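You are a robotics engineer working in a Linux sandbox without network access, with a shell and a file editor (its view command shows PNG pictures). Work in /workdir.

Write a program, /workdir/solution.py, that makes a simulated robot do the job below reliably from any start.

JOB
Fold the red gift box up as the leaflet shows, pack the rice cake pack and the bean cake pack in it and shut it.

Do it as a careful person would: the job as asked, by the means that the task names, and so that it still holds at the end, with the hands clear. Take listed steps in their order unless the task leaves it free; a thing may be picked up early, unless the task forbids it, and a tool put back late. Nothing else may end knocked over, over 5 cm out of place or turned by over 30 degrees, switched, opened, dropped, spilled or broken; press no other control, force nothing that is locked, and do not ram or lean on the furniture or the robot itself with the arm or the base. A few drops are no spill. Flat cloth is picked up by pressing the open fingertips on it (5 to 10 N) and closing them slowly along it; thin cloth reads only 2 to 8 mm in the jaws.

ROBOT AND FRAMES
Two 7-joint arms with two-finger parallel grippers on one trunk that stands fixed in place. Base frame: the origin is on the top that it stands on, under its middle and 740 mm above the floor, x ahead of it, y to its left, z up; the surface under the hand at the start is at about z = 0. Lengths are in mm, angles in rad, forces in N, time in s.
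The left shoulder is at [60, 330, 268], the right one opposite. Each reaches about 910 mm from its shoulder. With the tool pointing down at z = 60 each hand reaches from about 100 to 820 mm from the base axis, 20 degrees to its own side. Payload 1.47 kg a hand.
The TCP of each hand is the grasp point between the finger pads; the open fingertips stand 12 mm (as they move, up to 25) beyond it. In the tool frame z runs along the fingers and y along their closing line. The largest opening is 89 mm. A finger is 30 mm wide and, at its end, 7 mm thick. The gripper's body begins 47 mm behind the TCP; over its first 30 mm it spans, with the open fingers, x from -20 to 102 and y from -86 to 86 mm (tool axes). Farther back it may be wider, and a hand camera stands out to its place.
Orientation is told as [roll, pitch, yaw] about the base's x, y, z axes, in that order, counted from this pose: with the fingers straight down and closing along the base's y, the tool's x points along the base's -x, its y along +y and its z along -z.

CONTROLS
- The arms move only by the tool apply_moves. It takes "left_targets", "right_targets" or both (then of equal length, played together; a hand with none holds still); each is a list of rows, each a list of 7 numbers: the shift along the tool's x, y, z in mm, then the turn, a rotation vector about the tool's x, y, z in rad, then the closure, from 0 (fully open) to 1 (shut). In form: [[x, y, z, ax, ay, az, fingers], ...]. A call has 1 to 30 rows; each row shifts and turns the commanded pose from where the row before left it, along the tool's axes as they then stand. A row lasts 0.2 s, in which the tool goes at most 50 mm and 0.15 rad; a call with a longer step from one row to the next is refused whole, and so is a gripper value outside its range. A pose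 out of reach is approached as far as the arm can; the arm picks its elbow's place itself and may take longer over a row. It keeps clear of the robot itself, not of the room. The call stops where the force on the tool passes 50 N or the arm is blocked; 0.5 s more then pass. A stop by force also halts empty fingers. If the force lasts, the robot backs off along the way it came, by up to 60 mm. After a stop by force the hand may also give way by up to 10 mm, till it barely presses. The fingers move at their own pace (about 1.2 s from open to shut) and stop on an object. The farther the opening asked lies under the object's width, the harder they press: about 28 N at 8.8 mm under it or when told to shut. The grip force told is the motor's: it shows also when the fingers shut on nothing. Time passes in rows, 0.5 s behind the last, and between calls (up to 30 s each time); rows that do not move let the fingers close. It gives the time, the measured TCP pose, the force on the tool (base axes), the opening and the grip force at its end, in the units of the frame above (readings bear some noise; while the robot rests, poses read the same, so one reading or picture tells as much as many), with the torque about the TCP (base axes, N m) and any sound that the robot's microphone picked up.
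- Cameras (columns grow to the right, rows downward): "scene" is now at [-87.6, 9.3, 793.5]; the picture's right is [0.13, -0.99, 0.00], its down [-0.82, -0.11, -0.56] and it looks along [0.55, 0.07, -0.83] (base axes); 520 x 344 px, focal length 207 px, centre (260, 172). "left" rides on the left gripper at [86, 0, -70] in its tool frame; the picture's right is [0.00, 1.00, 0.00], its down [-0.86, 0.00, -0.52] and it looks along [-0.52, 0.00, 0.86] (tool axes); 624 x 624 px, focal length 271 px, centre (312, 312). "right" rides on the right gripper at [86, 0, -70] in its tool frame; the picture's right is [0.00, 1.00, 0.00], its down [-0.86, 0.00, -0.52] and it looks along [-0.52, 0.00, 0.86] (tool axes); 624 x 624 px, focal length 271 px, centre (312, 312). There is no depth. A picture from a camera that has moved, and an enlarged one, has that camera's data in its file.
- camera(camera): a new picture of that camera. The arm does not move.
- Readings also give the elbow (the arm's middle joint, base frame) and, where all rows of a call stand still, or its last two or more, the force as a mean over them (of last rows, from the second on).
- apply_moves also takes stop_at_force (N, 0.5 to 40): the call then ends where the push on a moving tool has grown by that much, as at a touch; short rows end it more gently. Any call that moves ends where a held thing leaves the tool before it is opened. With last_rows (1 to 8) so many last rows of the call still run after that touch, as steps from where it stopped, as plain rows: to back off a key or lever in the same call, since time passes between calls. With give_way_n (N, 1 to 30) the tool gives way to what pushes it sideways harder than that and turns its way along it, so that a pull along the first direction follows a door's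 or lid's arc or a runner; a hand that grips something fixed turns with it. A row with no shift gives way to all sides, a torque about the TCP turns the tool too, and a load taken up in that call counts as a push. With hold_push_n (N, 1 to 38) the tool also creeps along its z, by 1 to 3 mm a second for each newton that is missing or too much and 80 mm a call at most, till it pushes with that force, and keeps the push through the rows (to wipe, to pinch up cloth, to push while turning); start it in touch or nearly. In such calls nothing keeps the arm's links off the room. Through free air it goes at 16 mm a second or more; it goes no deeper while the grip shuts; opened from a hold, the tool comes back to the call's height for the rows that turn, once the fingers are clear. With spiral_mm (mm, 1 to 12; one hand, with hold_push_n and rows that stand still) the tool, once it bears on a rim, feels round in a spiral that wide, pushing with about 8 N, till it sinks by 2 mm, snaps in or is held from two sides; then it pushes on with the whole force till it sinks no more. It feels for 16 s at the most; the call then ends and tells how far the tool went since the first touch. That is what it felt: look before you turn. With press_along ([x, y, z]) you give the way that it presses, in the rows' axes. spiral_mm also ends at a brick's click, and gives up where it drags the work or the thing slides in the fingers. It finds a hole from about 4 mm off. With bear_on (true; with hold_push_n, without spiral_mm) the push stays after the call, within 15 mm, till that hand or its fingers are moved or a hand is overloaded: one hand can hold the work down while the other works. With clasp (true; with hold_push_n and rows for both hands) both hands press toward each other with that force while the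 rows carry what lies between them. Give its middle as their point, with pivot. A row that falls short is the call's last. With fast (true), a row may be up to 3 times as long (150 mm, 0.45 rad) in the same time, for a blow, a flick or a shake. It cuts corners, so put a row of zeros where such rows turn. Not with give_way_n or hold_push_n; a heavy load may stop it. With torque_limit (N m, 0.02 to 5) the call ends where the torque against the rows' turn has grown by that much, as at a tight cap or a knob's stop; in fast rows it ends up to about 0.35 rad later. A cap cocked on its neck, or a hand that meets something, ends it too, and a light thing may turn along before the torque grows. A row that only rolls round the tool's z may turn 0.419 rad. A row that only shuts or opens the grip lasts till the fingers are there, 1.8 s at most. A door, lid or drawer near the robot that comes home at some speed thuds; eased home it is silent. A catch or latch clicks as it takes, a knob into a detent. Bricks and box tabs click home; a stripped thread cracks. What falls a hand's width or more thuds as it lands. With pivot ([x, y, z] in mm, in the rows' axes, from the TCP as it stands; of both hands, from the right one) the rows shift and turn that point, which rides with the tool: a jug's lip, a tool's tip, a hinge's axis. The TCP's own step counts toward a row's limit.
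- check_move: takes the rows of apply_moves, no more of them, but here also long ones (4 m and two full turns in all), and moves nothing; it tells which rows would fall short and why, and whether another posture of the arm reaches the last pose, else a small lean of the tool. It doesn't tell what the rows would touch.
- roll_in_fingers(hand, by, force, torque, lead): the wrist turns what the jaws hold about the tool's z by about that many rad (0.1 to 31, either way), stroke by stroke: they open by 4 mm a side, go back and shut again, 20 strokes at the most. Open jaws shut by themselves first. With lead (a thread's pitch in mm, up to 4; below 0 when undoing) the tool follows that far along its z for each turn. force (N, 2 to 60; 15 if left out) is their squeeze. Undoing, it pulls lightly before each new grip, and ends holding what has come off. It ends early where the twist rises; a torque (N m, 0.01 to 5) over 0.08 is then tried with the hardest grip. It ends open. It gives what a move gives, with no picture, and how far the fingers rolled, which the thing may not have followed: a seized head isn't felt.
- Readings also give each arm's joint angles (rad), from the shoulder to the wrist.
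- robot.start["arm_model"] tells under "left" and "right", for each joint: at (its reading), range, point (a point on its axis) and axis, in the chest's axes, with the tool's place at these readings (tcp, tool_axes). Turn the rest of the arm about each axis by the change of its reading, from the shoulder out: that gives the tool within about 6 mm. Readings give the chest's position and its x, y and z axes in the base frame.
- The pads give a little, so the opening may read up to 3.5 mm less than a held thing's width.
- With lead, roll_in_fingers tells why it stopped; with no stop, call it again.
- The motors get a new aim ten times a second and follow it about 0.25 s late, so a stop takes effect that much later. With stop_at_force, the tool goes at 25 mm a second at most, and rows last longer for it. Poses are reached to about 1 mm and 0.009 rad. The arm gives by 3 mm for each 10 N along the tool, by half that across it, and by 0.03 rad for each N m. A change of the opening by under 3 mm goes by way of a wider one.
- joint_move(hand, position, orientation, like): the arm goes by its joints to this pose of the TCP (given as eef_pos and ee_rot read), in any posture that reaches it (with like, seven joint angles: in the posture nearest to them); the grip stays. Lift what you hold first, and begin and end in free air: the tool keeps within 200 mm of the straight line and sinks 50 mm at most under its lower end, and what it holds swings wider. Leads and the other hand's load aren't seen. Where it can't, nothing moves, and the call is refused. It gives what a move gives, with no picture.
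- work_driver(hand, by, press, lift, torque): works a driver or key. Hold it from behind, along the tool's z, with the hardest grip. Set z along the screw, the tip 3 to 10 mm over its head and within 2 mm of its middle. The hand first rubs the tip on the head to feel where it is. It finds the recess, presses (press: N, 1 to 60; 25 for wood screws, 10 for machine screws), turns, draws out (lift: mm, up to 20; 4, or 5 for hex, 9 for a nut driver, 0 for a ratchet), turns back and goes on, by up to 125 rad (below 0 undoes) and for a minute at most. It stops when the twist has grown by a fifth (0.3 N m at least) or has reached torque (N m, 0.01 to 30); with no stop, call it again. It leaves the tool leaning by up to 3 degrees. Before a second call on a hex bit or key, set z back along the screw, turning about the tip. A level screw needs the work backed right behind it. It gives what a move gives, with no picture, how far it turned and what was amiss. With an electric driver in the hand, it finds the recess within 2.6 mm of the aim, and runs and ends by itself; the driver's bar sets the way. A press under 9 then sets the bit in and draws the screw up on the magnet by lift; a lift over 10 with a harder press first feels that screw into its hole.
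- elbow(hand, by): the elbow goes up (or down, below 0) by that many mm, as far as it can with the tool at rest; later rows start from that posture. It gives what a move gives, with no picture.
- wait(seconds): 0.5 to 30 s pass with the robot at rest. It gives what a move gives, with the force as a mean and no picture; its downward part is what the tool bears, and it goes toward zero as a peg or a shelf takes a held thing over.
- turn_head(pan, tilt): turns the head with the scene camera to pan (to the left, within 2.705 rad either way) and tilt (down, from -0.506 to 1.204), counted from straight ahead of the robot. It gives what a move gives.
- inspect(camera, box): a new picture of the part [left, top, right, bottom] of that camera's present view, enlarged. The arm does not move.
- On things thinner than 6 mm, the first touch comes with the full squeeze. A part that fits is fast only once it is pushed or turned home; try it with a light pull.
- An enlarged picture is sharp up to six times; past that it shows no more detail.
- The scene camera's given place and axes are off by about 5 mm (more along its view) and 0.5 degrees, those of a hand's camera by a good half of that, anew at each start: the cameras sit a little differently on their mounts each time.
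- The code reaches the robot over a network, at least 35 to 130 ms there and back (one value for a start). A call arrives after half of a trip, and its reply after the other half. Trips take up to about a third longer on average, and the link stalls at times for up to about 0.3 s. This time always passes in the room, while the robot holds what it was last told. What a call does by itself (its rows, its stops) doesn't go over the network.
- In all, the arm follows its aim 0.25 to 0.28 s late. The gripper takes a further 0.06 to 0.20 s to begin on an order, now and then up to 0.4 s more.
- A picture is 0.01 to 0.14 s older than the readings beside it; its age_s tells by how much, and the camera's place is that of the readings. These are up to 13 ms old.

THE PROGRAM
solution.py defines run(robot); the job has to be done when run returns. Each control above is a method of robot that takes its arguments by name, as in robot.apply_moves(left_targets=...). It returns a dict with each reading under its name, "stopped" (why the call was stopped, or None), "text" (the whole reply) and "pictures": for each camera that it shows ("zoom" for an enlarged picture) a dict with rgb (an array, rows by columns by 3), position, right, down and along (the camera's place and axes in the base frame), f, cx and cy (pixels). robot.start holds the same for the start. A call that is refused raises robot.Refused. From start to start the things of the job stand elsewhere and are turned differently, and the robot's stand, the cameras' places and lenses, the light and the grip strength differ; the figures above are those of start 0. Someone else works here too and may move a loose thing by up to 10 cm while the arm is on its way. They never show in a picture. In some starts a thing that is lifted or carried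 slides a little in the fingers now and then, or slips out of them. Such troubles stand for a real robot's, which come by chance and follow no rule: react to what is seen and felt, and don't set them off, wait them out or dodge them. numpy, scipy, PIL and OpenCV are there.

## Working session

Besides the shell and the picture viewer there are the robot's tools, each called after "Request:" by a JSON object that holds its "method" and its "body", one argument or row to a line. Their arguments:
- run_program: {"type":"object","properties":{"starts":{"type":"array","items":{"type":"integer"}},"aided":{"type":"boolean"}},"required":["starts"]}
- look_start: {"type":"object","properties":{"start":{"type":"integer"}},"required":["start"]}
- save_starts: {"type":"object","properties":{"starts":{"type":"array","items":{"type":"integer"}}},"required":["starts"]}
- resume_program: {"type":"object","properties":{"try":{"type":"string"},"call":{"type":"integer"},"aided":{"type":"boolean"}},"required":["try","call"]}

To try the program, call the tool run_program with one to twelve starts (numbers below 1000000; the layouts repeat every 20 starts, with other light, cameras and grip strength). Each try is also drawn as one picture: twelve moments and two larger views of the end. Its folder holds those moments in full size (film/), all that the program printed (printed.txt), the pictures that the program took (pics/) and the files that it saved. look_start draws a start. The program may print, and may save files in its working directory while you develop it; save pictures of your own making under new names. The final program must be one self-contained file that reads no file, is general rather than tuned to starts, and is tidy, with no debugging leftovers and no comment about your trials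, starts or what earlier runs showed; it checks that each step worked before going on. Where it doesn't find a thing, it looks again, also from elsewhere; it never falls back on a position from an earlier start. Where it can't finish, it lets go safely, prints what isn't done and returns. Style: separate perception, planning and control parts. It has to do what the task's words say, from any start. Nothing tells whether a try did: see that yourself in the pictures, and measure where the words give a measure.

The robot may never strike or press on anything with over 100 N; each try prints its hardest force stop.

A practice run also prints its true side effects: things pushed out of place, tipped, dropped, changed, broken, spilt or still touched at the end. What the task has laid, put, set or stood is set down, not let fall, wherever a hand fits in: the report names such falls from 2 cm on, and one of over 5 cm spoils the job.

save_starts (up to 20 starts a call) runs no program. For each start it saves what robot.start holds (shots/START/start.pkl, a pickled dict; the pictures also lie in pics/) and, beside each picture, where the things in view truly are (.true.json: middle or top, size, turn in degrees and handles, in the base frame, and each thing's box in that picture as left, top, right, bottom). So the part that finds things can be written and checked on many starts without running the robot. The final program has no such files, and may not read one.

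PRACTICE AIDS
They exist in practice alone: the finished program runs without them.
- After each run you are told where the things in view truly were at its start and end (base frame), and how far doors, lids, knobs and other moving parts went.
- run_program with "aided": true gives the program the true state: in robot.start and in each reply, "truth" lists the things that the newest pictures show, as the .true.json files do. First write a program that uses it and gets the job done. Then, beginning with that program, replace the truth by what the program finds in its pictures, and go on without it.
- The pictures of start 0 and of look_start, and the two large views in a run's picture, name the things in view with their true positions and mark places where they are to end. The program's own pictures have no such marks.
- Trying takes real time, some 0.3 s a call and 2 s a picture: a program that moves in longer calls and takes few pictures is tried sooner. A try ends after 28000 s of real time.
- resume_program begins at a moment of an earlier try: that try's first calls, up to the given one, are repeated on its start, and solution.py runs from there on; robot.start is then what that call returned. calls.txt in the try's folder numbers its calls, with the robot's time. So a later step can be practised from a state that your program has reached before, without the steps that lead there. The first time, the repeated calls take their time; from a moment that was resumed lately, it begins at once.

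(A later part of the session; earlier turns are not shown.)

```bash
cd /workdir && cat src/10_geometry.py src/20_box.py src/40_arm.py
```

```text
"""Folds the red gift box as its leaflet shows, packs the two cakes and shuts it.

Card springs back by almost half of a fold, so each panel is bent past its place until it
stands there by itself. One hand holds the box down while the other folds.

Lengths are in mm, angles in degrees, forces in N. The box's frame has its origin under the
middle of the floor, u towards the double front wall, v to the left of that, z up.
"""
import re

import cv2
import numpy as np
from scipy import ndimage
from scipy.optimize import least_squares
from scipy.spatial.transform import Rotation

# ======================================================================================
# Geometry
# ======================================================================================

HANDS = ("left", "right")
UP = np.array([0.0, 0.0, 1.0])


class Unfinished(Exception):
    """A step of the job did not work."""


def vec(*parts):
    return np.array(parts, float)


def unit(v):
    return v / np.linalg.norm(v, axis=-1, keepdims=True)


def sin(degrees):
    return np.sin(np.radians(degrees))


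def cos(degrees):
    return np.cos(np.radians(degrees))


def wrap(degrees, period=360.0):
    return (degrees + period / 2) % period - period / 2


def heading(degrees):
    return vec(cos(degrees), sin(degrees), 0)


def bearing(v):
    return np.degrees(np.arctan2(v[1], v[0]))


def turn(axis, degrees):
    return cv2.Rodrigues(unit(np.asarray(axis, float)) * np.radians(degrees))[0]


def steps(first, last, most):
    """Even steps of at most `most` from just after `first` up to `last`."""
    return np.linspace(first, last, int(np.ceil(abs(last - first) / most)) + 1)[1:]


class Frame:
    """A place and a heading on the table."""

    def __init__(self, x, y, yaw):
        self.origin, self.yaw = vec(x, y, 0), float(yaw)
        self.axes = turn(UP, yaw)

    def world(self, points):
        return self.origin + np.asarray(points, float) @ self.axes.T

    def local(self, points):
        return (np.asarray(points, float) - self.origin) @ self.axes

    def shifted(self, u, v, yaw=0.0):
        return Frame(*self.world([u, v, 0])[:2], self.yaw + yaw)


# ======================================================================================
# The box
# ======================================================================================

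CARD = 3.0
HALF_LENGTH, HALF_WIDTH, WALL = 64.0, 86.3, 61.0
EAR_HINGE = 60.5
U, V = vec(1, 0, 0), vec(0, 1, 0)


class Panel:
    """A stiff piece of the blank, as it lies flat. `out` points from its crease to its free edge."""

    def __init__(self, parent, hinge, out, outline):
        self.parent, self.hinge, self.out = parent, vec(*hinge, CARD / 2), vec(*out, 0)
        self.outline = np.array(outline, float)
        self.length = float(np.max((self.outline - self.hinge[:2]) @ self.out[:2]))

    def mirrored(self):
        return Panel(self.parent.replace("left", "right"), self.hinge[:2] * (1, -1),
                     self.out[:2] * (1, -1), self.outline[::-1] * (1, -1))

    def outside(self, angle, distance):
        """The point of the outer face at `distance` from the crease, when folded by `angle`."""
        along, normal = cos(angle) * self.out + sin(angle) * UP, sin(angle) * self.out - cos(angle) * UP
        return self.hinge + distance * along + CARD / 2 * normal


def both_halves(half):
    return half + [(u, -v) for u, v in reversed(half)]


PANELS = {
    "floor": Panel("", (0, 0), (1, 0), both_halves([(64, 86.3), (-64, 86.3)])),
    "front wall": Panel("floor", (64, 0), (1, 0), both_halves([(125.4, 87.5), (64, 87.5)])),
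    "wall top": Panel("front wall", (125.4, 0), (1, 0), both_halves([(132.4, 83.3), (125.4, 83.3)])),
    "inner wall": Panel("wall top", (132.4, 0), (1, 0), both_halves(
        [(189.8, 29), (192.8, 32), (192.8, 62.3), (189.8, 65.3), (189.8, 80.2), (132.4, 83.3)])),
    "back wall": Panel("floor", (-64, 0), (-1, 0), both_halves([(-64, 86.2), (-125, 86.2)])),
    "lid": Panel("back wall", (-125, 0), (-1, 0), both_halves([(-125, 82), (-243.5, 82)])),
    "flap": Panel("lid", (-243.5, 0), (-1, 0), both_halves([(-243.5, 77), (-296, 65)])),
    "left side": Panel("floor", (0, 86.3), (0, 1), [(60.5, 86.3), (60.5, 146.8), (-60.5, 146.8), (-60.5, 86.3)]),
    "left front ear": Panel("left side", (60.5, 117), (1, 0),
                            [(60.5, 89.4), (120, 89.4), (120, 134.8), (100, 144.8), (60.5, 144.8)]),
    "left back ear": Panel("left side", (-60.5, 117), (-1, 0),
                           [(-60.5, 144.8), (-100.5, 144.8), (-120.5, 134.8), (-120.5, 89.4), (-60.5, 89.4)]),
    "left wing": Panel("lid", (-203, 82), (0, 1), [(-132, 82), (-134.5, 93), (-144, 105), (-153.5, 113.5),
                                                   (-170, 124), (-190, 134.3), (-216.5, 134.3), (-237, 82)]),
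}
PANELS.update({name.replace("left", "right"): panel.mirrored() for name, panel in PANELS.items() if "left" in name})
SIGN = {"left": 1, "right": -1}
OTHER = {"left": "right", "right": "left"}


# ======================================================================================
# Planning: the arms
# ======================================================================================

WIDE = 89.0
SHOULDERS = {"left": vec(60, 330, 267), "right": vec(60, -330, 267)}


def finger_reach(opening):
    """How far the fingertips stand beyond the TCP; they swing on links."""
    return np.sqrt(55.0 ** 2 - (opening / 2 - 9) ** 2) - 29.9


class Pose:
    """The TCP's place, the tool's axes and the opening of one hand."""

    def __init__(self, place, axes, opening):
        self.place, self.axes, self.opening = np.asarray(place, float), axes, float(opening)

    def moved(self, shift):
        return Pose(self.place + shift, self.axes, self.opening)

    def opened(self, opening):
        return Pose(self.place, self.axes, opening)

    def tip(self, towards=None):
        """The middle between the fingertips, or the pad's edge on the side `towards`."""
        side = 0 if towards is None else np.sign(self.axes[:, 1] @ towards)
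        return self.place + self.axes @ vec(0, side * self.opening / 2, finger_reach(self.opening))


def hand_pose(frame, tip, camera, opening=0.0, lean=(0, 0), pad=None):
    """The pose that has the fingertips at `tip`, all given in `frame`.

    camera: the bearing of the hand's camera from the fingers. lean: how far the hand leans
    towards u and v. pad: the side of the finger whose pad's edge is meant, if not the middle.
    """
    axes = turn(UP, camera) @ np.diag([1.0, -1.0, -1.0])
    amount = np.hypot(lean[0], lean[1])
    if amount > 0:
        axes = turn(vec(-lean[1], lean[0], 0), amount) @ axes
    pose = Pose(np.zeros(3), frame.axes @ axes, opening)
    return pose.moved(frame.world(tip) - pose.tip(None if pad is None else frame.axes @ pad))


def touch_pose(frame, point, normal, camera, lean=(0, 0)):
    """The pose in which the shut fingers just touch a face at `point`."""
    pose, normal = hand_pose(frame, point, camera, 0, lean), frame.axes @ normal
    return pose.moved(np.abs(normal @ pose.axes[:, :2]) @ (13.5, 5.5) * normal)


class ArmModel:
    """Forward and inverse kinematics of one arm."""

    def __init__(self, model, chest):
        self.rest = np.array(model["at"])
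        self.limits = np.array(model["range"]).T
        self.points = np.array(model["point"] + [model["tcp"]]) + chest
        self.joint_axes = unit(np.array(model["axis"]))
        self.tool_axes = np.array(model["tool_axes"]).T

    def forward(self, angles):
        """The places of the seven joints and the TCP, and the tool's axes."""
        rotation, places = np.eye(3), [self.points[0]]
        for i, change in enumerate(angles - self.rest):
            rotation = rotation @ cv2.Rodrigues(self.joint_axes[i] * change)[0]
            places.append(places[-1] + rotation @ (self.points[i + 1] - self.points[i]))
        return np.array(places), rotation @ self.tool_axes

    def solve(self, pose, seed, wishes):
        """Joint angles for `pose` that keep `wishes(angles, places)` small, and how badly they miss."""
        def misses(angles):
            places, axes = self.forward(angles)
            return np.concatenate([places[7] - pose.place, 200 * (axes - pose.axes).ravel(), wishes(angles, places)])
        low, high = self.limits[0] + 0.05, self.limits[1] - 0.05
        fit = least_squares(misses, np.clip(seed, low + 0.01, high - 0.01), bounds=(low, high), max_nfev=60, ftol=1e-4)
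        return fit.x, fit.cost

    def posture(self, pose, swing, near):
        """Joint angles for `pose`, with the elbow swung `swing` to the left of upright."""
        line = unit(pose.place - 247 * pose.axes[:, 2] - self.points[0])
        left = unit(np.cross(UP, line))
        wanted = cos(swing) * np.cross(line, left) + sin(swing) * left

        def wishes(angles, places):
            elbow = places[3] - places[0]
            return np.concatenate([30 * (unit(elbow - (elbow @ line) * line) - wanted), 0.5 * (angles - near)[:6]])
        return min((self.solve(pose, np.append(near[:6], roll), wishes) for roll in (-1.5, 1.5)), key=lambda fit: fit[1])[0]

    def swing(self, angles):
        """How far the elbow is swung to the left of upright."""
        places = self.forward(angles)[0] - self.points[0]
        left = unit(np.cross(UP, places[5]))
        return np.degrees(np.arctan2(places[3] @ left, places[3] @ np.cross(unit(places[5]), left)))

    def legs(self, first, last, splits=3):
        """Postures up to `last` such that the tool neither sinks nor strays between them."""
        middle = (first + last) / 2
        (a, a_axes), (b, b_axes), (m, m_axes) = (self.forward(angles) for angles in (first, last, middle))
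        place, down = (a[7] + b[7]) / 2, unit(a_axes[:, 2] + b_axes[:, 2])
        if not splits or (place[2] - m[7, 2] < 10 and np.linalg.norm(place - m[7]) < 45):
            return [last]
        axes = Rotation.from_rotvec(np.cross(m_axes[:, 2], down)).as_matrix() @ m_axes
        between, _ = self.solve(Pose(place, axes, 0), middle, lambda angles, _: 3 * (angles - middle))
        return self.legs(first, between, splits - 1) + self.legs(between, last, splits - 1)
```

```bash
cd /workdir && cat src/45_room.py src/47_grasp.py src/60_control.py src/dev.py
```

```text
# ======================================================================================
# Planning: a place to work
# ======================================================================================

LEAFLET_HALF, LEAFLET_HEIGHT = vec(210, 96.5), 265.0
BOARD_HALF, BOARD_HEIGHT = vec(85, 110), 12.0
NEAREST, FARTHEST = 220.0, {"left": 690.0, "right": 650.0}
POSTS, POST_RADIUS = np.array([(60.0, 330), (60, -330), (0, 0)]), 62.0


def outline(*names):
    """Points every 12 mm round these panels, as they lie flat."""
    points = []
    for name in names:
        corners = PANELS[name].outline
        for a, b in zip(corners, np.roll(corners, -1, axis=0)):
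            points += [a + share * (b - a) for share in steps(0, 1, 12 / np.linalg.norm(b - a))]
    return np.array(points)


def distance_to(frame, half, points):
    """Of points on the table from a rectangle; below 0 inside it."""
    beyond = np.abs((points - frame.origin[:2]) @ frame.axes[:2, :2]) - half
    return np.linalg.norm(np.maximum(beyond, 0), axis=-1) + np.minimum(beyond.max(axis=-1), 0)


def work_place(leaflet, board, card, hands):
    """Where the box should stand: beside the leaflet, short of the board, and handy for both arms.

    card: the points of the box that lie on the table. hands: where each hand goes down.
    """
    nearest = leaflet.local(np.zeros(3))[0]
    along, across, yaw = (grid.ravel() for grid in np.meshgrid(
        nearest + np.arange(250, 600, 6.0), np.arange(205, 336, 6.0), np.arange(-24, 25, 3.0)))
    centres = leaflet.world(np.c_[along, across, 0 * along])[:, :2]
    c, s = cos(leaflet.yaw + yaw)[:, None], sin(leaflet.yaw + yaw)[:, None]

    def placed(points):
        u, v = np.asarray(points, float).T
        return centres[:, None] + np.stack([c * u - s * v, s * u + c * v], axis=-1)

    def lack(distances, wanted):
        return np.maximum(wanted - distances.min(axis=1), 0) ** 2

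    card = placed(cv2.approxPolyDP(cv2.convexHull(np.float32(card)), 2, True)[:, 0])
    card = np.concatenate([card + share * (np.roll(card, 1, axis=1) - card) for share in np.arange(0, 1, 0.25)], axis=1)
    cost = 0.03 * (across - 300) ** 2 + 0.5 * yaw ** 2 + 0.002 * (along - nearest - 420) ** 2
    cost += 10 * lack(distance_to(board, BOARD_HALF, card), 20) + 10 * lack(distance_to(leaflet, LEAFLET_HALF, card), 15)
    for post in POSTS:
        cost += 0.3 * lack(np.linalg.norm(card - post, axis=-1), POST_RADIUS + 5)
    for hand, points in hands.items():
        fingers = placed(points)
        reach = np.linalg.norm(fingers - SHOULDERS[hand][:2], axis=-1)
        cost += 10 * lack(distance_to(board, BOARD_HALF, fingers), 25) + lack(distance_to(leaflet, LEAFLET_HALF, fingers), 55)
        cost += 0.3 * lack(reach, NEAREST) + lack(-reach, -FARTHEST[hand])
    best = np.argmin(cost)
    return Frame(*centres[best], leaflet.yaw + yaw[best])
# ======================================================================================
# Planning: grasps
# ======================================================================================

PACK = vec(100, 48, 18)
LONGEST = 636.0


def stretch(hand, pose, leaflet):
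    """How far the wrist is from the shoulder; counted longer where the arm must arch over the leaflet."""
    back = SHOULDERS[hand] - pose.place + 247 * pose.axes[:, 2]
    arm = 76 * unit(back - (back @ pose.axes[:, 2]) * pose.axes[:, 2]) - back
    under_arm = SHOULDERS[hand][:2] + np.linspace(0, 1, 30)[:, None] * arm[:2]
    arches = distance_to(leaflet, LEAFLET_HALF * (1, 0), under_arm).min() < 70
    return np.linalg.norm(arm) + arches * max(0.0, 32 - 0.35 * arm[2])


class Grasp:
    """How a hand holds a pack, whose frame points away from the robot."""

    def __init__(self, hand, offset, lean, roll):
        self.hand, self.offset, self.lean, self.roll = hand, offset, lean, roll

    def pose(self, pack, bottom, opening):
        pose = hand_pose(pack, (-self.offset, 0, bottom + 3), 0, PACK[1], (-self.lean, self.roll))
        return pose.moved(np.abs(pose.axes[2, :2]) @ (13, 32) * UP).opened(opening)


def facing_away(hand, pack):
    outward = bearing(pack.origin - SHOULDERS[hand])
    return Frame(*pack.origin[:2], outward + wrap(pack.yaw - outward, 180))


def plan_grasp(pack, bottom, leaflet):
    """The most upright and central grasp within reach, or None."""
    def cost(grasp):
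        length = stretch(grasp.hand, grasp.pose(facing_away(grasp.hand, pack), bottom, PACK[1]), leaflet)
        return (np.inf if length > LONGEST else
                grasp.lean + grasp.offset + 3 * abs(grasp.roll) + max(0.0, length - 615) + 40 * (grasp.hand == "right"))
    best = min((Grasp(hand, offset, lean, roll) for hand in HANDS for offset in (0, 10, 20)
                for lean in range(0, 41, 5) for roll in (0, 4, -4, 7, -7)), key=cost)
    return best if np.isfinite(cost(best)) else None



# ======================================================================================
# Control
# ======================================================================================

def rows_along(poses):
    return [[*map(float, last.axes.T @ (pose.place - last.place)),
             *map(float, Rotation.from_matrix(last.axes.T @ pose.axes).as_rotvec()), 1 - pose.opening / WIDE]
            for last, pose in zip(poses, poses[1:])]


class Arms:
    """Drives both hands through absolute poses and keeps the newest readings."""

    def __init__(self, robot):
        self.robot, self.reading = robot, robot.start
        chest = np.array(robot.start["chest position"])
        self.models = {hand: ArmModel(robot.start["arm_model"][hand], chest) for hand in HANDS}
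        self.aim = {hand: self.pose(hand) for hand in HANDS}
        self.clicked = self.carrying = False

    def pose(self, hand):
        axes = Rotation.from_euler("xyz", self.reading[hand + "_ee_rot"]).as_matrix() @ np.diag([-1.0, 1.0, -1.0])
        return Pose(self.reading[hand + "_eef_pos"], axes, np.clip(self.reading[hand + "_opening"], 0, WIDE))

    def force(self, hand):
        return np.array(self.reading[hand + "_contact_force"])

    def joints(self, hand):
        return np.array(self.reading[hand + "_joint angles"])

    def note(self, reading):
        self.reading = reading
        self.clicked |= "click" in reading["text"]

    def wait(self, seconds):
        self.note(self.robot.wait(seconds=seconds))

    def way(self, hand, poses, stride=40.0, twist=0.14):
        """The poses row by row on straight lines through these, by at most stride and twist a row."""
        way, last = [], self.aim[hand]
        for pose in poses:
            shift = pose.place - last.place
            swing = Rotation.from_matrix(last.axes.T @ pose.axes).as_rotvec()
            count = max(1, int(np.ceil(max(np.linalg.norm(shift) / stride, np.linalg.norm(swing) / twist))))
            way += [Pose(last.place + share * shift, last.axes @ Rotation.from_rotvec(share * swing).as_matrix(),
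                         pose.opening) for share in np.arange(1, count + 1) / count]
            last = pose
        return way

    def follow(self, ways):
        """Plays the ways of one or both hands together."""
        while any(ways.values()):
            count = min(30, max(map(len, ways.values())))
            rows = {hand + "_targets": rows_along([self.aim[hand]] + (way + way[-1:] * count)[:count])
                    for hand, way in ways.items() if way}
            self.note(self.robot.apply_moves(**rows))
            stop = self.reading["stopped"] or ("out of reach" if "out of reach" in self.reading["text"] else "")
            row = re.search(r"in row (\d+)", stop)
            done = int(row.group(1)) if row else count
            for hand, way in ways.items():
                self.aim[hand] = ([self.aim[hand]] + way[:done])[-1]
            ways = {hand: ways.get(hand, [])[done:] for hand in HANDS}
            if stop:
                meant, self.aim = self.aim, {hand: self.pose(hand).opened(self.aim[hand].opening) for hand in HANDS}
                if self.carrying or "left the tool" not in stop:
                    raise Unfinished(f"a move was cut short: {stop}")
                # Card that only touched both fingers counts as held, and its going is no loss.
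                self.follow({hand: self.way(hand, [meant[hand]], stride=6) for hand in HANDS})

    def move(self, hand, *poses, **pace):
        self.follow({hand: self.way(hand, poses, **pace)})
        # The right arm arches over the leaflet, and its elbow drifts sideways as the hand tilts.
        if hand == "right" and self.models[hand].swing(self.joints(hand)) < -18:
            self.note(self.robot.elbow(hand=hand, by=150))

    def press(self, hand, way, force):
        """Edges on along `way` until the hand pushes with about this force."""
        for _ in range(10):
            felt = self.force(hand)
            missing = force + felt @ way
            if missing < 1.5:
                return
            sideways = felt - (felt @ way) * way
            self.move(hand, self.aim[hand].moved(np.clip(missing / 3.2, 1.0, 2.5) * way + 0.12 * sideways))
        raise Unfinished(f"the {hand} hand met nothing to press on")

    def grip(self, hand, opening):
        self.move(hand, self.aim[hand].opened(opening))

    def swing_to(self, hand, pose, swing):
        """Goes to a pose in free air by the joints, which also sets the elbow's place."""
        model, opening = self.models[hand], self.aim[hand].opening
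        legs = model.legs(self.joints(hand), model.posture(pose, swing, self.joints(hand)))
        stops = [Pose(places[7], axes, opening) for places, axes in map(model.forward, legs[:-1])]
        for angles, stop in zip(legs, stops + [pose.opened(opening)]):
            rotation = Rotation.from_matrix(stop.axes @ np.diag([-1.0, 1.0, -1.0])).as_euler("xyz")
            try:
                self.note(self.robot.joint_move(hand=hand, position=stop.place.tolist(),
                                                orientation=rotation.tolist(), like=angles.tolist()))
            except self.robot.Refused:
                self.move(hand, stop)
            self.aim[hand] = stop



# ---------------- dev harness
import pickle
np.set_printoptions(suppress=True,linewidth=200,precision=1)
NM={'left side':'sR','right side':'sL','left front ear':'feR','right front ear':'feL','left back ear':'beR','right back ear':'beL','front wall':'fw','wall top':'wt','inner wall':'iw','back wall':'bw','lid':'lid','left lid wing':'wR','right lid wing':'wL','lid flap':'fl'}
class Spy:
    def __init__(s,robot):
        s.r=robot; s.n=0; s.T={}; s.last={}; s.Refused=robot.Refused; s.log=open('log.txt','w'); s.pics=[]
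        s.start=robot.start; s.take(robot.start)
        if 'arm_model' not in s.start or 'left_eef_pos' not in s.start:
            s.start=dict(s.wait(seconds=.5)); s.start['arm_model']=ARM_MODEL
    def take(s,r):
        for t in r.get('truth') or []: s.T[t['name']]=t
    def state(s):
        d={NM[n[13:]]:int(round(t['now'])) for n,t in s.T.items() if n[13:] in NM}
        b=s.T.get('red gift box')
        if b: d['box']='%d,%d,%d,y%d,t%d'%(*b['centre'],b['yaw']-90,b['tilt'])
        for n in('rice','bean'):
            b=s.T.get(n+' cake pack')
            if b: d[n]='%d,%d,%d,y%d,t%d'%(*b['centre'],b['yaw'],b['tilt'])
        return d
    def arm(s,r,h):
        m=ArmModel(ARM_MODEL[h],vec(0,0,268)); a=np.array(r[h+'_joint angles']); o='e%d'%m.swing(a); l=s.T.get('leaflet')
        if l and h=='right':
            P=m.forward(a)[0]; pts=np.concatenate([np.linspace(P[i],P[j],20) for i,j in((0,3),(3,5),(5,6),(6,7))])
            q=Frame(*l['centre'][:2],l['yaw']).local(pts)-[0,0,265]; q[:,0]=np.maximum(abs(q[:,0])-210,0); c=np.linalg.norm(q,axis=1).min()
            s.cmin=min(s.__dict__.get('cmin',999),c); o+=' c%d'%c
        return o
    def say(s,*a): print(*a,file=s.log,flush=True)
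    def __getattr__(s,name):
        def f(**kw):
            import sys
            try: r=getattr(s.r,name)(**kw)
            except s.Refused as e: s.say('REFUSED',name,e,kw.get('position')); raise
            s.n+=1; s.take(r)
            fr=sys._getframe(1); st=[]
            while fr and fr.f_code.co_name!='run':
                st.append(fr.f_code.co_name); fr=fr.f_back
            st=[x for x in st if x not in('move','follow','wait','grip','swing_to','<listcomp>')]
            h=kw.get('hand') or ('left' if 'left_targets' in kw else 'right' if 'right_targets' in kw else s.__dict__.get('h','left')); s.h=h
            d=s.state(); ch=' '.join(f'{k}={v}' for k,v in d.items() if s.last.get(k,0)!=v); s.last=d
            if 'time' in r:
                ex=[l[:230] for l in r['text'].split('\n') if not l.startswith(('time','left_','right_','chest','head','left joints','right joints'))]
                s.say(s.n,'%.0f'%r['time'],st[0] if st else '',h[0].upper(),'%d,%d,%d'%tuple(np.round(r[h+'_eef_pos'])),'w%.0f'%r[h+'_opening'],'F%d,%d,%d'%tuple(np.round(r[h+'_contact_force'])),'o%d'%r[OTHER[h]+'_contact_force'][2],s.arm(r,h),ch,*ex)
            else:
                s.say(s.n,name,kw.get('camera'),ch)
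                for p in r['pictures'].values():
                    q=dict(p); q['rgb']=cv2.imencode('.jpg',p['rgb'],[1,97,cv2.IMWRITE_JPEG_SAMPLING_FACTOR,cv2.IMWRITE_JPEG_SAMPLING_FACTOR_444])[1]
                    with open('pics.pkl','ab') as o: pickle.dump(dict(n=s.n,cam=kw.get('camera'),pic=q,truth=dict(s.T),stack=st,reading=s.__dict__.get('rd')),o)
            if 'time' in r: s.rd={k:v for k,v in r.items() if k not in('pictures','truth','text')}
            return r
        return f
class TruthEyes:
    def __init__(s,spy): s.spy=spy
    def find_box(s,*a,**k):
        b=s.spy.T['red gift box']; return Frame(b['centre'][0],b['centre'][1],wrap(b['yaw']-90))
    def find_pack(s,name,*a,**k):
        t=s.spy.T[name+' cake pack']; return Frame(*t['centre'][:2],t['yaw']),t['foot_top_z'][0]
    def find_room(s):
        T=s.spy.T; l=T['leaflet']; r,g=T['rice cake pack'],T['bean cake pack']; c=(np.array(r['centre'])+g['centre'])/2
        return Frame(*l['centre'][:2],wrap(l['yaw']+180)),Frame(*c[:2],r['yaw'])
def snap(spy,size=130):
    c=spy.camera(camera='scene')['pictures']['scene'] if 'sc' not in spy.__dict__ else spy.sc
    spy.sc=c; d=np.array(spy.T['red gift box']['centre'])+[0,0,30]-c['position']; z=d@c['along']
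    x,y=c['cx']+c['f']*(d@c['right'])/z,c['cy']+c['f']*(d@c['down'])/z
    spy.inspect(camera='scene',box=[int(x-size/2),int(y-size/3),int(x+size/2),int(y+size/3)])
def run(robot):
    spy=Spy(robot); arms=Arms(spy); eyes=MAKE_EYES; job=Job(arms,eyes); job.box=TruthEyes(spy).find_box() if spy.T else None
    for h in HANDS:
        if arms.aim[h].opening>87: arms.aim[h].opening=WIDE
    try:
        body(spy,arms,eyes,job)
    except (Unfinished,robot.Refused) as e:
        print('FAILED',e); spy.say('FAILED',e)
    print(spy.n,spy.state())
```

```bash
cd /workdir && cat src/70_job.py
```

```text
# ======================================================================================
# The job
# ======================================================================================

CLEAR = 130.0
SWING = {"left": 35.0, "right": 0.0}


class Job:
    def __init__(self, arms, eyes):
        self.arms, self.eyes = arms, eyes
        self.box = None

    # ---- moves that several steps share

    def rise(self, hand, height=CLEAR):
        aim = self.arms.aim[hand]
        if aim.tip()[2] < height - 1:
            self.arms.move(hand, aim.moved((height - aim.tip()[2]) * UP))

    def hover(self, hand, pose, height=CLEAR, swing=None):
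        self.rise(hand, height)
        above = pose.moved(max(0.0, height - pose.tip()[2]) * UP)
        self.arms.swing_to(hand, above, SWING[hand] if swing is None else swing)
        if abs(self.arms.aim[hand].opening - pose.opening) > 1:
            self.arms.grip(hand, pose.opening)

    def hold_down(self, hand, u, v, camera, lean=(0, 0), opening=0.0, force=19.0, swing=None, height=CARD):
        def at(z):
            pose = hand_pose(self.box, (u, v, z), camera, opening, lean)
            return pose.moved(np.abs(pose.axes[2, :2]) @ (13, 4) * UP)
        self.hover(hand, at(height), swing=swing)
        self.arms.move(hand, at(height + 10))
        self.arms.move(hand, at(height - force / 3.6), stride=4)
        self.arms.press(hand, -UP, force)

    def prise_up(self, hand, panel, camera, angle=50.0, opening=WIDE, length=None, lean=5.0):
        arms, out = self.arms, self.box.axes @ panel.out
        length = length or panel.length
        edge = panel.hinge * (1, 1, 0) + length * panel.out

        def at(gap, z):
            return hand_pose(self.box, edge + gap * panel.out + z * UP, camera, opening, lean * panel.out, panel.out)
        arms.move(hand, at(7, 10))
        arms.move(hand, at(7, -0.5), at(0, -0.5), stride=4)
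        arms.press(hand, -out, 9)
        start, felt = arms.aim[hand], (self.box.local(arms.pose(hand).tip(out)) - edge) @ panel.out
        print("felt", felt, (self.eyes.find_box().origin - self.box.origin) @ out)
        self.box = self.box.shifted(*felt * panel.out[:2])
        arms.move(hand, *[start.moved(length * ((cos(a) - 1) * out + sin(a) * UP)) for a in [2, *steps(0, angle, 5)]])

    def fold_up(self, hand, name, camera, most, seconds, height=CLEAR):
        arms, panel = self.arms, PANELS[name]

        def pushing(angle):
            depth, opening, lean = (np.interp(angle, (20, 60, 120, 170), values)
                                    for values in ((17, 11, 11, 11), (55, 55, 27, 27), (5, 5, 20, 28)))
            tip = panel.outside(angle, panel.length) - depth * UP if angle < 90 else panel.outside(angle, panel.length - depth)
            return hand_pose(self.box, tip, camera, opening, lean * panel.out, panel.out)
        self.hover(hand, pushing(20), height)
        self.prise_up(hand, panel, camera, 50, 55)
        away = self.box.axes @ panel.out
        arms.move(hand, arms.aim[hand].moved(28 * away), pushing(21).moved(8 * away), stride=12)
        arms.move(hand, *[pushing(a) for a in steps(11, most, 10)])
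        arms.wait(seconds)
        arms.move(hand, *[pushing(a) for a in steps(most, most - 30, 15)], pushing(min(120, most - 30)).moved(60 * away + 16 * UP), stride=15)

    def fold_ear(self, hand, end, gap, seconds):
        """end: 1 for the front ear, -1 for the back ear."""
        arms, side = self.arms, SIGN[hand]

        def at(beyond, inside, opening=0.0, z=18.0, lean=12.0):
            tip = (end * (EAR_HINGE + beyond + 15), side * (HALF_WIDTH - inside), z)
            off_base = 20 * np.clip(beyond / 40, 0, 1) if (hand, end) == ("left", -1) else 0
            return hand_pose(self.box, tip, 0, opening, (off_base, side * lean), pad=-side * V)
        self.hover(hand, at(40, -32), 85)
        arms.move(hand, at(40, -32))
        arms.move(hand, at(40, 12), at(27, 31), at(10, 40), at(10, 41, 25), at(10, 42, 50), at(8, 42, 50),
                  at(-28, 38, 46), at(-40, 29, 36, lean=8),
                  *[at(-40, inside, inside + 2, lean=3) for inside in np.linspace(24, gap, 2)], stride=9)
        arms.wait(seconds)
        arms.move(hand, at(-38, 29, 36, lean=8), at(-28, 38, 46), at(14, 42, 50), stride=12)
        arms.move(hand, at(14, 30, 50, z=95))

    def hold_floor(self, hand):
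        side = SIGN[hand]
        self.hold_down(hand, 0, side * 50, side * 75, lean=(0, side * 10), swing=15)

    def stand_by(self, hand):
        side = SIGN[hand]
        self.hover(hand, hand_pose(self.box, (40, side * 150, 0), 0, self.arms.aim[hand].opening), 200)

    def on_side(self, hand, box, u=0.0, camera=0.0, lean=0.0, z=25.0):
        """The pose in which a hand holds the side that is next to it."""
        side = SIGN[hand]
        return hand_pose(box, (u, side * (HALF_WIDTH + z * sin(lean)), z), camera, 0, (0, side * lean))

    def take_side(self, hand, swing=None, **how):
        pose = self.on_side(hand, self.box, **how)
        self.hover(hand, pose.opened(60), swing=swing)
        self.arms.move(hand, pose.opened(60))
        self.arms.grip(hand, 0)

    def let_go(self, hand):
        self.arms.grip(hand, 50)
        self.rise(hand)

    def carry(self, goal):
        start = self.box
        self.take_side("left")
        way = [Frame(*(start.origin + share * (goal.origin - start.origin))[:2], start.yaw + share * wrap(goal.yaw - start.yaw))
               for share in steps(0, 1, 0.1)]
        self.arms.move("left", *[self.on_side("left", box) for box in way])
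        self.let_go("left")
        self.box = self.eyes.find_box()

    # ---- the steps

    def clear_hands(self):
        for hand in HANDS:
            self.rise(hand, 320)
        self.leaflet, self.board = self.eyes.find_room()

    def fold_sides(self):
        self.stand_by("left")
        self.hover("right", hand_pose(self.leaflet, (20, 170, 0), -75), 310)
        self.hold_floor("right")
        self.box = self.eyes.find_box()
        self.fold_up("left", "left side", 0, 140, 4)
        self.stand_by("right")
        self.carry(work_place(self.leaflet, self.board, outline(*PANELS),
                              {"right": [(0, -147), (115, -130), (-115, -130), (56, -68), (0, -50)],
                               "left": [(200, -30), (200, 10), (0, 147), (-60, 110)]}))

    def fold_sides2(self):
        self.hold_floor("left")
        self.box = self.eyes.find_box()
        self.fold_up("right", "right side", 0, 140, 4)

    def fold_ears(self):
        self.box = self.eyes.find_box()
        for end in (1, -1):
            self.fold_ear("right", end, 19, 2)
        self.stand_by("right")
        self.stand_by("left")
        self.hold_floor("right")
        self.box = self.eyes.find_box()
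        for end in (1, -1):
            self.fold_ear("left", end, 16, 2)
        self.stand_by("left")
        self.rise("right")

    def roll_front_wall(self):
        arms = self.arms
        self.take_side("right", u=-30, camera=180)
        arms.move("right", arms.aim["right"].moved(-5 * UP))
        self.box = self.eyes.find_box()
        both = Panel("front wall", (129, -10), (1, 0), [(189.8, 0)])
        self.hover("left", hand_pose(self.box, (195, -10, 0), 90, WIDE, pad=U), swing=0)
        self.prise_up("left", both, 90, 55)
        arms.move("left", arms.aim["left"].moved(self.box.axes @ (30 * U)), stride=12)
        arms.grip("left", 0)

        def at(corner, slant, opening, lean=0.0):
            """corner: that of the inner finger's pad which is nearest to the front wall."""
            across = heading(slant)
            return hand_pose(self.box, corner + 15 * heading(slant + 90), slant + 90, opening, lean * across, pad=-across)

        def pushing(wall, bend):
            both.hinge = vec(HALF_LENGTH + 65 * cos(wall), 42 * wall / 90, CARD / 2 + 65 * sin(wall))
            angle = wall + bend
            tip = both.outside(angle, 61) - 12 * UP if angle < 90 else both.outside(angle, 49)
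            return at(tip + 24 * U, 45, 82 * wall / 90, 22)
        arms.move("left", pushing(0, 15).moved(45 * UP), pushing(0, 15).moved(self.box.axes @ (6 * U)), stride=20)
        arms.move("left", *[pushing(0, bend) for bend in steps(15, 50, 7)])
        arms.move("left", *[pushing(wall, 50) for wall in steps(0, 90, 7.5)])
        arms.move("left", at((28, 43, 96), 45, 82, 22), at((25, 42, 82), 45, 82, 22), stride=8)
        corner = vec(HALF_LENGTH + CARD / 2, 87.5, 0)

        def pinching(u, z, slant, lean=0.0, v=36.0):
            inner = vec(u, v, z)
            return at(inner, slant, ((corner - inner) @ heading(slant) - 0.5) / cos(lean), lean)
        for u, z, lean in [(22, 80, 22), (22, 68, 18), (23, 58, 12), (25, 51, 6), (27, 46, 0)]:
            arms.move("left", pinching(u, z, 45, lean), stride=8, twist=0.07)
        arms.move("left", *[pinching(27, 46, slant) for slant in (29, 20, 13, 6.5, 0)])
        for u, z in [(33, 41), (39, 37), (45, 35), (51, 34), (57, 34)]:
            arms.move("left", pinching(u, z, 0, v=44), stride=8)

    def lock(self):
        arms = self.arms
        self.let_go("right")

        def on_top(z):
            return hand_pose(self.box, (56, -68, z), 180, 0, (0, -8))
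        arms.move("right", on_top(110), on_top(76))
        arms.move("right", on_top(64), stride=4)
        for force in (12, 18, 24, 30):
            arms.press("right", -UP, force)
            if arms.clicked:
                break
        arms.wait(1)
        arms.grip("left", 30)
        self.rise("right")
        self.rise("left")

    def hold_lid(self, hand):
        side = SIGN[hand]
        self.hold_down(hand, -203, side * 22, side * 80, lean=(0, side * 20), swing=15)

    def to_lid_place(self):
        self.box = self.eyes.find_box()
        self.stand_by("right")
        self.carry(work_place(self.leaflet, self.board, outline("floor", "lid", "flap", "left wing", "right wing"),
                              {"right": [(-203, -134), (-296, -20), (-203, -40)], "left": [(-203, 115), (-203, 60)]}))

    def fold_wings(self):
        self.stand_by("left")
        self.hold_lid("right")
        self.box = self.eyes.find_box()
        self.fold_up("left", "left wing", 0, 172, 4)
        self.stand_by("left")
        self.stand_by("right")
        self.hold_lid("left")
        self.box = self.eyes.find_box()
        self.fold_up("right", "right wing", 0, 172, 4)

    def fold_flap(self, most=176, seconds=6):
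        self.rise("right")
        self.hold_down("left", -128, 0, 0, lean=(12, 14), swing=50)
        self.box = self.eyes.find_box()
        self.fold_up("right", "flap", -90, most, seconds, 85)

    def tipped(self, angle, u, v, z):
        """Where a point of the tray is when the tray is tipped back over the back wall's crease."""
        hinge = PANELS["back wall"].hinge
        return hinge + turn(V, -angle) @ (vec(u, v, z) - hinge)

    def tip_tray(self):
        arms = self.arms

        def pushing(angle, gap=0.0):
            ball = self.tipped(angle, HALF_LENGTH + CARD / 2 + 7 + gap, 30, 44)
            pose = hand_pose(self.box, ball, 90, 0, (25, 5))
            return pose.moved(4 * pose.axes[:, 2])
        self.hover("left", pushing(0, 10), 100, swing=0)
        arms.move("left", pushing(0, 10))
        arms.move("left", *[pushing(a) for a in steps(-6, 30, 6)])
        arms.move("left", *[pushing(a) for a in steps(30, 60, 6)])
        arms.move("left", *[pushing(a) for a in steps(60, 90, 6)])
        arms.wait(2)
        arms.move("left", *[pushing(a) for a in steps(90, 45, 9)], pushing(45, 20))

    def lay_tray(self, first=65):
        def pressing(angle):
            return hand_pose(self.box, self.tipped(angle, 30, HALF_WIDTH, 64), 90, 0)
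        self.hover("left", pressing(first), 190)
        self.arms.move("left", *[pressing(a) for a in steps(first + 6, 30, 6)])
        self.arms.move("left", *[pressing(a) for a in steps(30, 0, 6)])

    def pack(self, name, floor):
        arms = self.arms
        pack, bottom = self.eyes.find_pack(name)
        grasp = plan_grasp(pack, bottom, self.leaflet)
        hand = grasp.hand
        pose = grasp.pose(facing_away(hand, pack), bottom, 72)
        self.rise(hand)
        self.hover(hand, pose, 100, swing=0)
        arms.move(hand, pose)
        arms.grip(hand, PACK[1] - 8)
        self.rise(hand, 100)
        pose = grasp.pose(self.box.shifted(-9, 0, -90), floor, PACK[1] - 8)
        self.hover(hand, pose, 100)
        arms.move(hand, pose.moved(10 * UP))
        arms.move(hand, pose, stride=4)
        arms.grip(hand, PACK[1] + 8)
        self.rise(hand)

    def shut(self):
        arms = self.arms
        self.hold_down("left", 62, 68, 90, lean=(6, 28), force=12, height=65, swing=50)
        self.box = self.eyes.find_box()

        def on_lid(wall, lid, along):
            panel = Panel("", (0, 0), (-1, 0), [(-118.5, 0)])
            panel.hinge = vec(-HALF_LENGTH - WALL * cos(wall), -40, CARD / 2 + WALL * sin(wall))
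            return panel.outside(wall + lid, along)

        def on_flap(lid, flap, along):
            panel = Panel("", (0, 0), (-1, 0), [(-118.5, 0)])
            panel.hinge = vec(-HALF_LENGTH + 118.5 * sin(lid), -40, CARD / 2 + WALL + 118.5 * cos(lid))
            return panel.outside(90 + lid + flap, along)

        def pushing(wall, lid, along, lean, camera):
            slope = wall + lid
            if slope + lean > 95:
                return touch_pose(self.box, on_lid(wall, lid, along), -vec(sin(slope), 0, cos(slope)), camera, (-lean, 0))
            return touch_pose(self.box, on_lid(wall, lid, 118.5) + 18 * vec(sin(lean), 0, -cos(lean)),
                              -vec(cos(lean), 0, sin(lean)), camera, (-lean, 0))

        def straddling(lid, flap):
            rear, front = on_lid(90, lid, 70), on_flap(lid, flap, 33)
            chord = front - rear
            return hand_pose(self.box, rear, 90, np.linalg.norm(chord), (-np.degrees(np.arctan2(chord[2], chord[0])), 0), pad=-U)
        self.hover("right", pushing(25, 0, 0, 15, 180).moved(self.box.axes @ (-15 * U)), 200)
        arms.move("right", pushing(25, 0, 0, 15, 180).moved(self.box.axes @ (-15 * U)))
        last = np.array((25, 0, 100, 15, 180))
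        for nxt in [(45, 0, 100, 15, 180), (70, 2, 100, 15, 180), (88, 6, 95, 20, 180), (90, 30, 84, 30, 150), (90, 48, 71, 40, 90)]:
            arms.move("right", *[pushing(*(last + k * (nxt - last))) for k in (.25, .5, .75, 1)])
            last = np.array(nxt)
        rear = on_lid(90, 48, 70)
        arms.move("right", *[hand_pose(self.box, rear, 90, w, (-45, 0), pad=-U) for w in steps(0, 80, 8)])
        last = np.array((48, 0))
        for nxt in [(48, 50), (50, 80), (52, 100), (57, 108), (64, 108), (68, 106), (72, 104)]:
            arms.move("right", *[straddling(*(last + k * (nxt - last))) for k in (.25, .5, .75, 1)])
            last = np.array(nxt)
        arms.move("right", straddling(73, 80), straddling(74, 40), straddling(76, 0), stride=6)
        for a in (82, 87, 91):
            arms.move("right", straddling(a, -15), stride=4)
```

```bash
cd /workdir && cat off.py mont.py lay.py wp.py; ls v | head -80; ls shots/0 shots/0/pics; ls runs | tail -5; ls runs/039*; nproc; python -c "import cv2,scipy,numpy;print(cv2.__version__,scipy.__version__,numpy.__version__)"
```

```text
import glob,pickle,numpy as np
exec(''.join(open(f).read() for f in sorted(glob.glob('/workdir/src/[0-8]*.py'))))
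np.set_printoptions(suppress=True,linewidth=200,precision=2)
def start(s): return pickle.load(open(f'/workdir/shots/{s}/start.pkl','rb'))
D=start(0); M={h:ArmModel(D['arm_model'][h],np.array(D['chest position'])) for h in HANDS}
import sys,cv2,numpy as np
# mont.py out cols width files...
out,cols,w=sys.argv[1],int(sys.argv[2]),int(sys.argv[3])
ims=[]
for f in sys.argv[4:]:
    im=cv2.imread(f); s=w/max(im.shape[:2]); im=cv2.resize(im,None,fx=s,fy=s,interpolation=cv2.INTER_AREA if s<1 else cv2.INTER_CUBIC)
    cv2.putText(im,f.split('/')[-1][:-4],(3,14),0,.45,(0,255,255),1); ims.append(im)
H=max(i.shape[0] for i in ims); W=max(i.shape[1] for i in ims)
ims=[np.pad(i,((0,H-i.shape[0]),(0,W-i.shape[1]),(0,0))) for i in ims]
while len(ims)%cols: ims.append(np.zeros_like(ims[0]))
cv2.imwrite(out,np.vstack([np.hstack(ims[i:i+cols]) for i in range(0,len(ims),cols)]))
import json,os,pickle,numpy as np
def things(s):
    T={}
    for c in ['scene','left','right']:
        for t in json.load(open(f'shots/{s}/pics/000_{c}.true.json'))['things']: T[t['name']]=t
    return T
if __name__=='__main__':
  for s in sorted(int(x) for x in os.listdir('shots')):
    T=things(s); b=T['red gift box']; l=T.get('leaflet'); bo=T.get('bamboo board',{})
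    f=lambda t:'(%d,%d,%d)'%(t['centre'][0],t['centre'][1],t['yaw']) if t else '-'
    print(s,'box (%d,%d,%d)'%(b['centre'][0],b['centre'][1],b['yaw']-90),'leaf',f(l),'board',f(bo),'rice',f(T.get('rice cake pack')),'bean',f(T.get('bean cake pack')),[n for n in T if 'gift' not in n and n not in('leaflet','bamboo board','rice cake pack','bean cake pack')])
from off import *
from lay import things
import time
def room(s):
    T=things(s); l=T.get('leaflet') or {4:dict(centre=[275,-100],yaw=180),12:dict(centre=[300,-105],yaw=180)}[s]; r,g=T['rice cake pack'],T['bean cake pack']; c=(np.array(r['centre'])+g['centre'])/2
    return Frame(*l['centre'][:2],wrap(l['yaw']+180)),Frame(*c[:2],r['yaw'])
if __name__=='__main__':
  for s in [x for x in range(20) if x!=13]:
    L,B=room(s); out=[]
    for card,hands in [(outline(*PANELS),{'right':[(0,-147),(115,-130),(-115,-130),(56,-68),(0,-50)],'left':[(200,-30),(200,10),(0,147),(-60,110)]}),
                       (outline('floor','lid','flap','left wing','right wing'),{'right':[(-203,-134),(-296,-20),(-203,-40)],'left':[(-203,115),(-203,60)]})]:
        t=time.time(); P=work_place(L,B,card,hands)
        W=lambda p:P.world(np.c_[np.array(p,float),np.zeros(len(p))])[:,:2]
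        out.append('(%d,%d,%d) L%d R%d leaf%d board%d'%(*P.origin[:2],P.yaw,np.linalg.norm(W(hands['left'])-[60,330],axis=1).min(),np.linalg.norm(W(hands['right'])-[60,-330],axis=1).max(),distance_to(L,LEAFLET_HALF,W(hands['right'])).min(),distance_to(B,BOARD_HALF,W(card)).min()))
    print(s,*out,'%.1fs'%(time.time()-t),sep=' | ')
blank.png
lay.png
leaf.png
m.png
shots/0:
pics
start.pkl

shots/0/pics:
000_left.json
000_left.png
000_left.true.json
000_right.json
000_right.png
000_right.true.json
000_scene.json
000_scene.png
000_scene.true.json
036_start9
037_start9
038_start9
039_start9
040_start9
calls.txt
film
film.png
log.txt
pics
pics.pkl
printed.txt
solution.py
2
4.12.0 1.16.1 2.3.5
```

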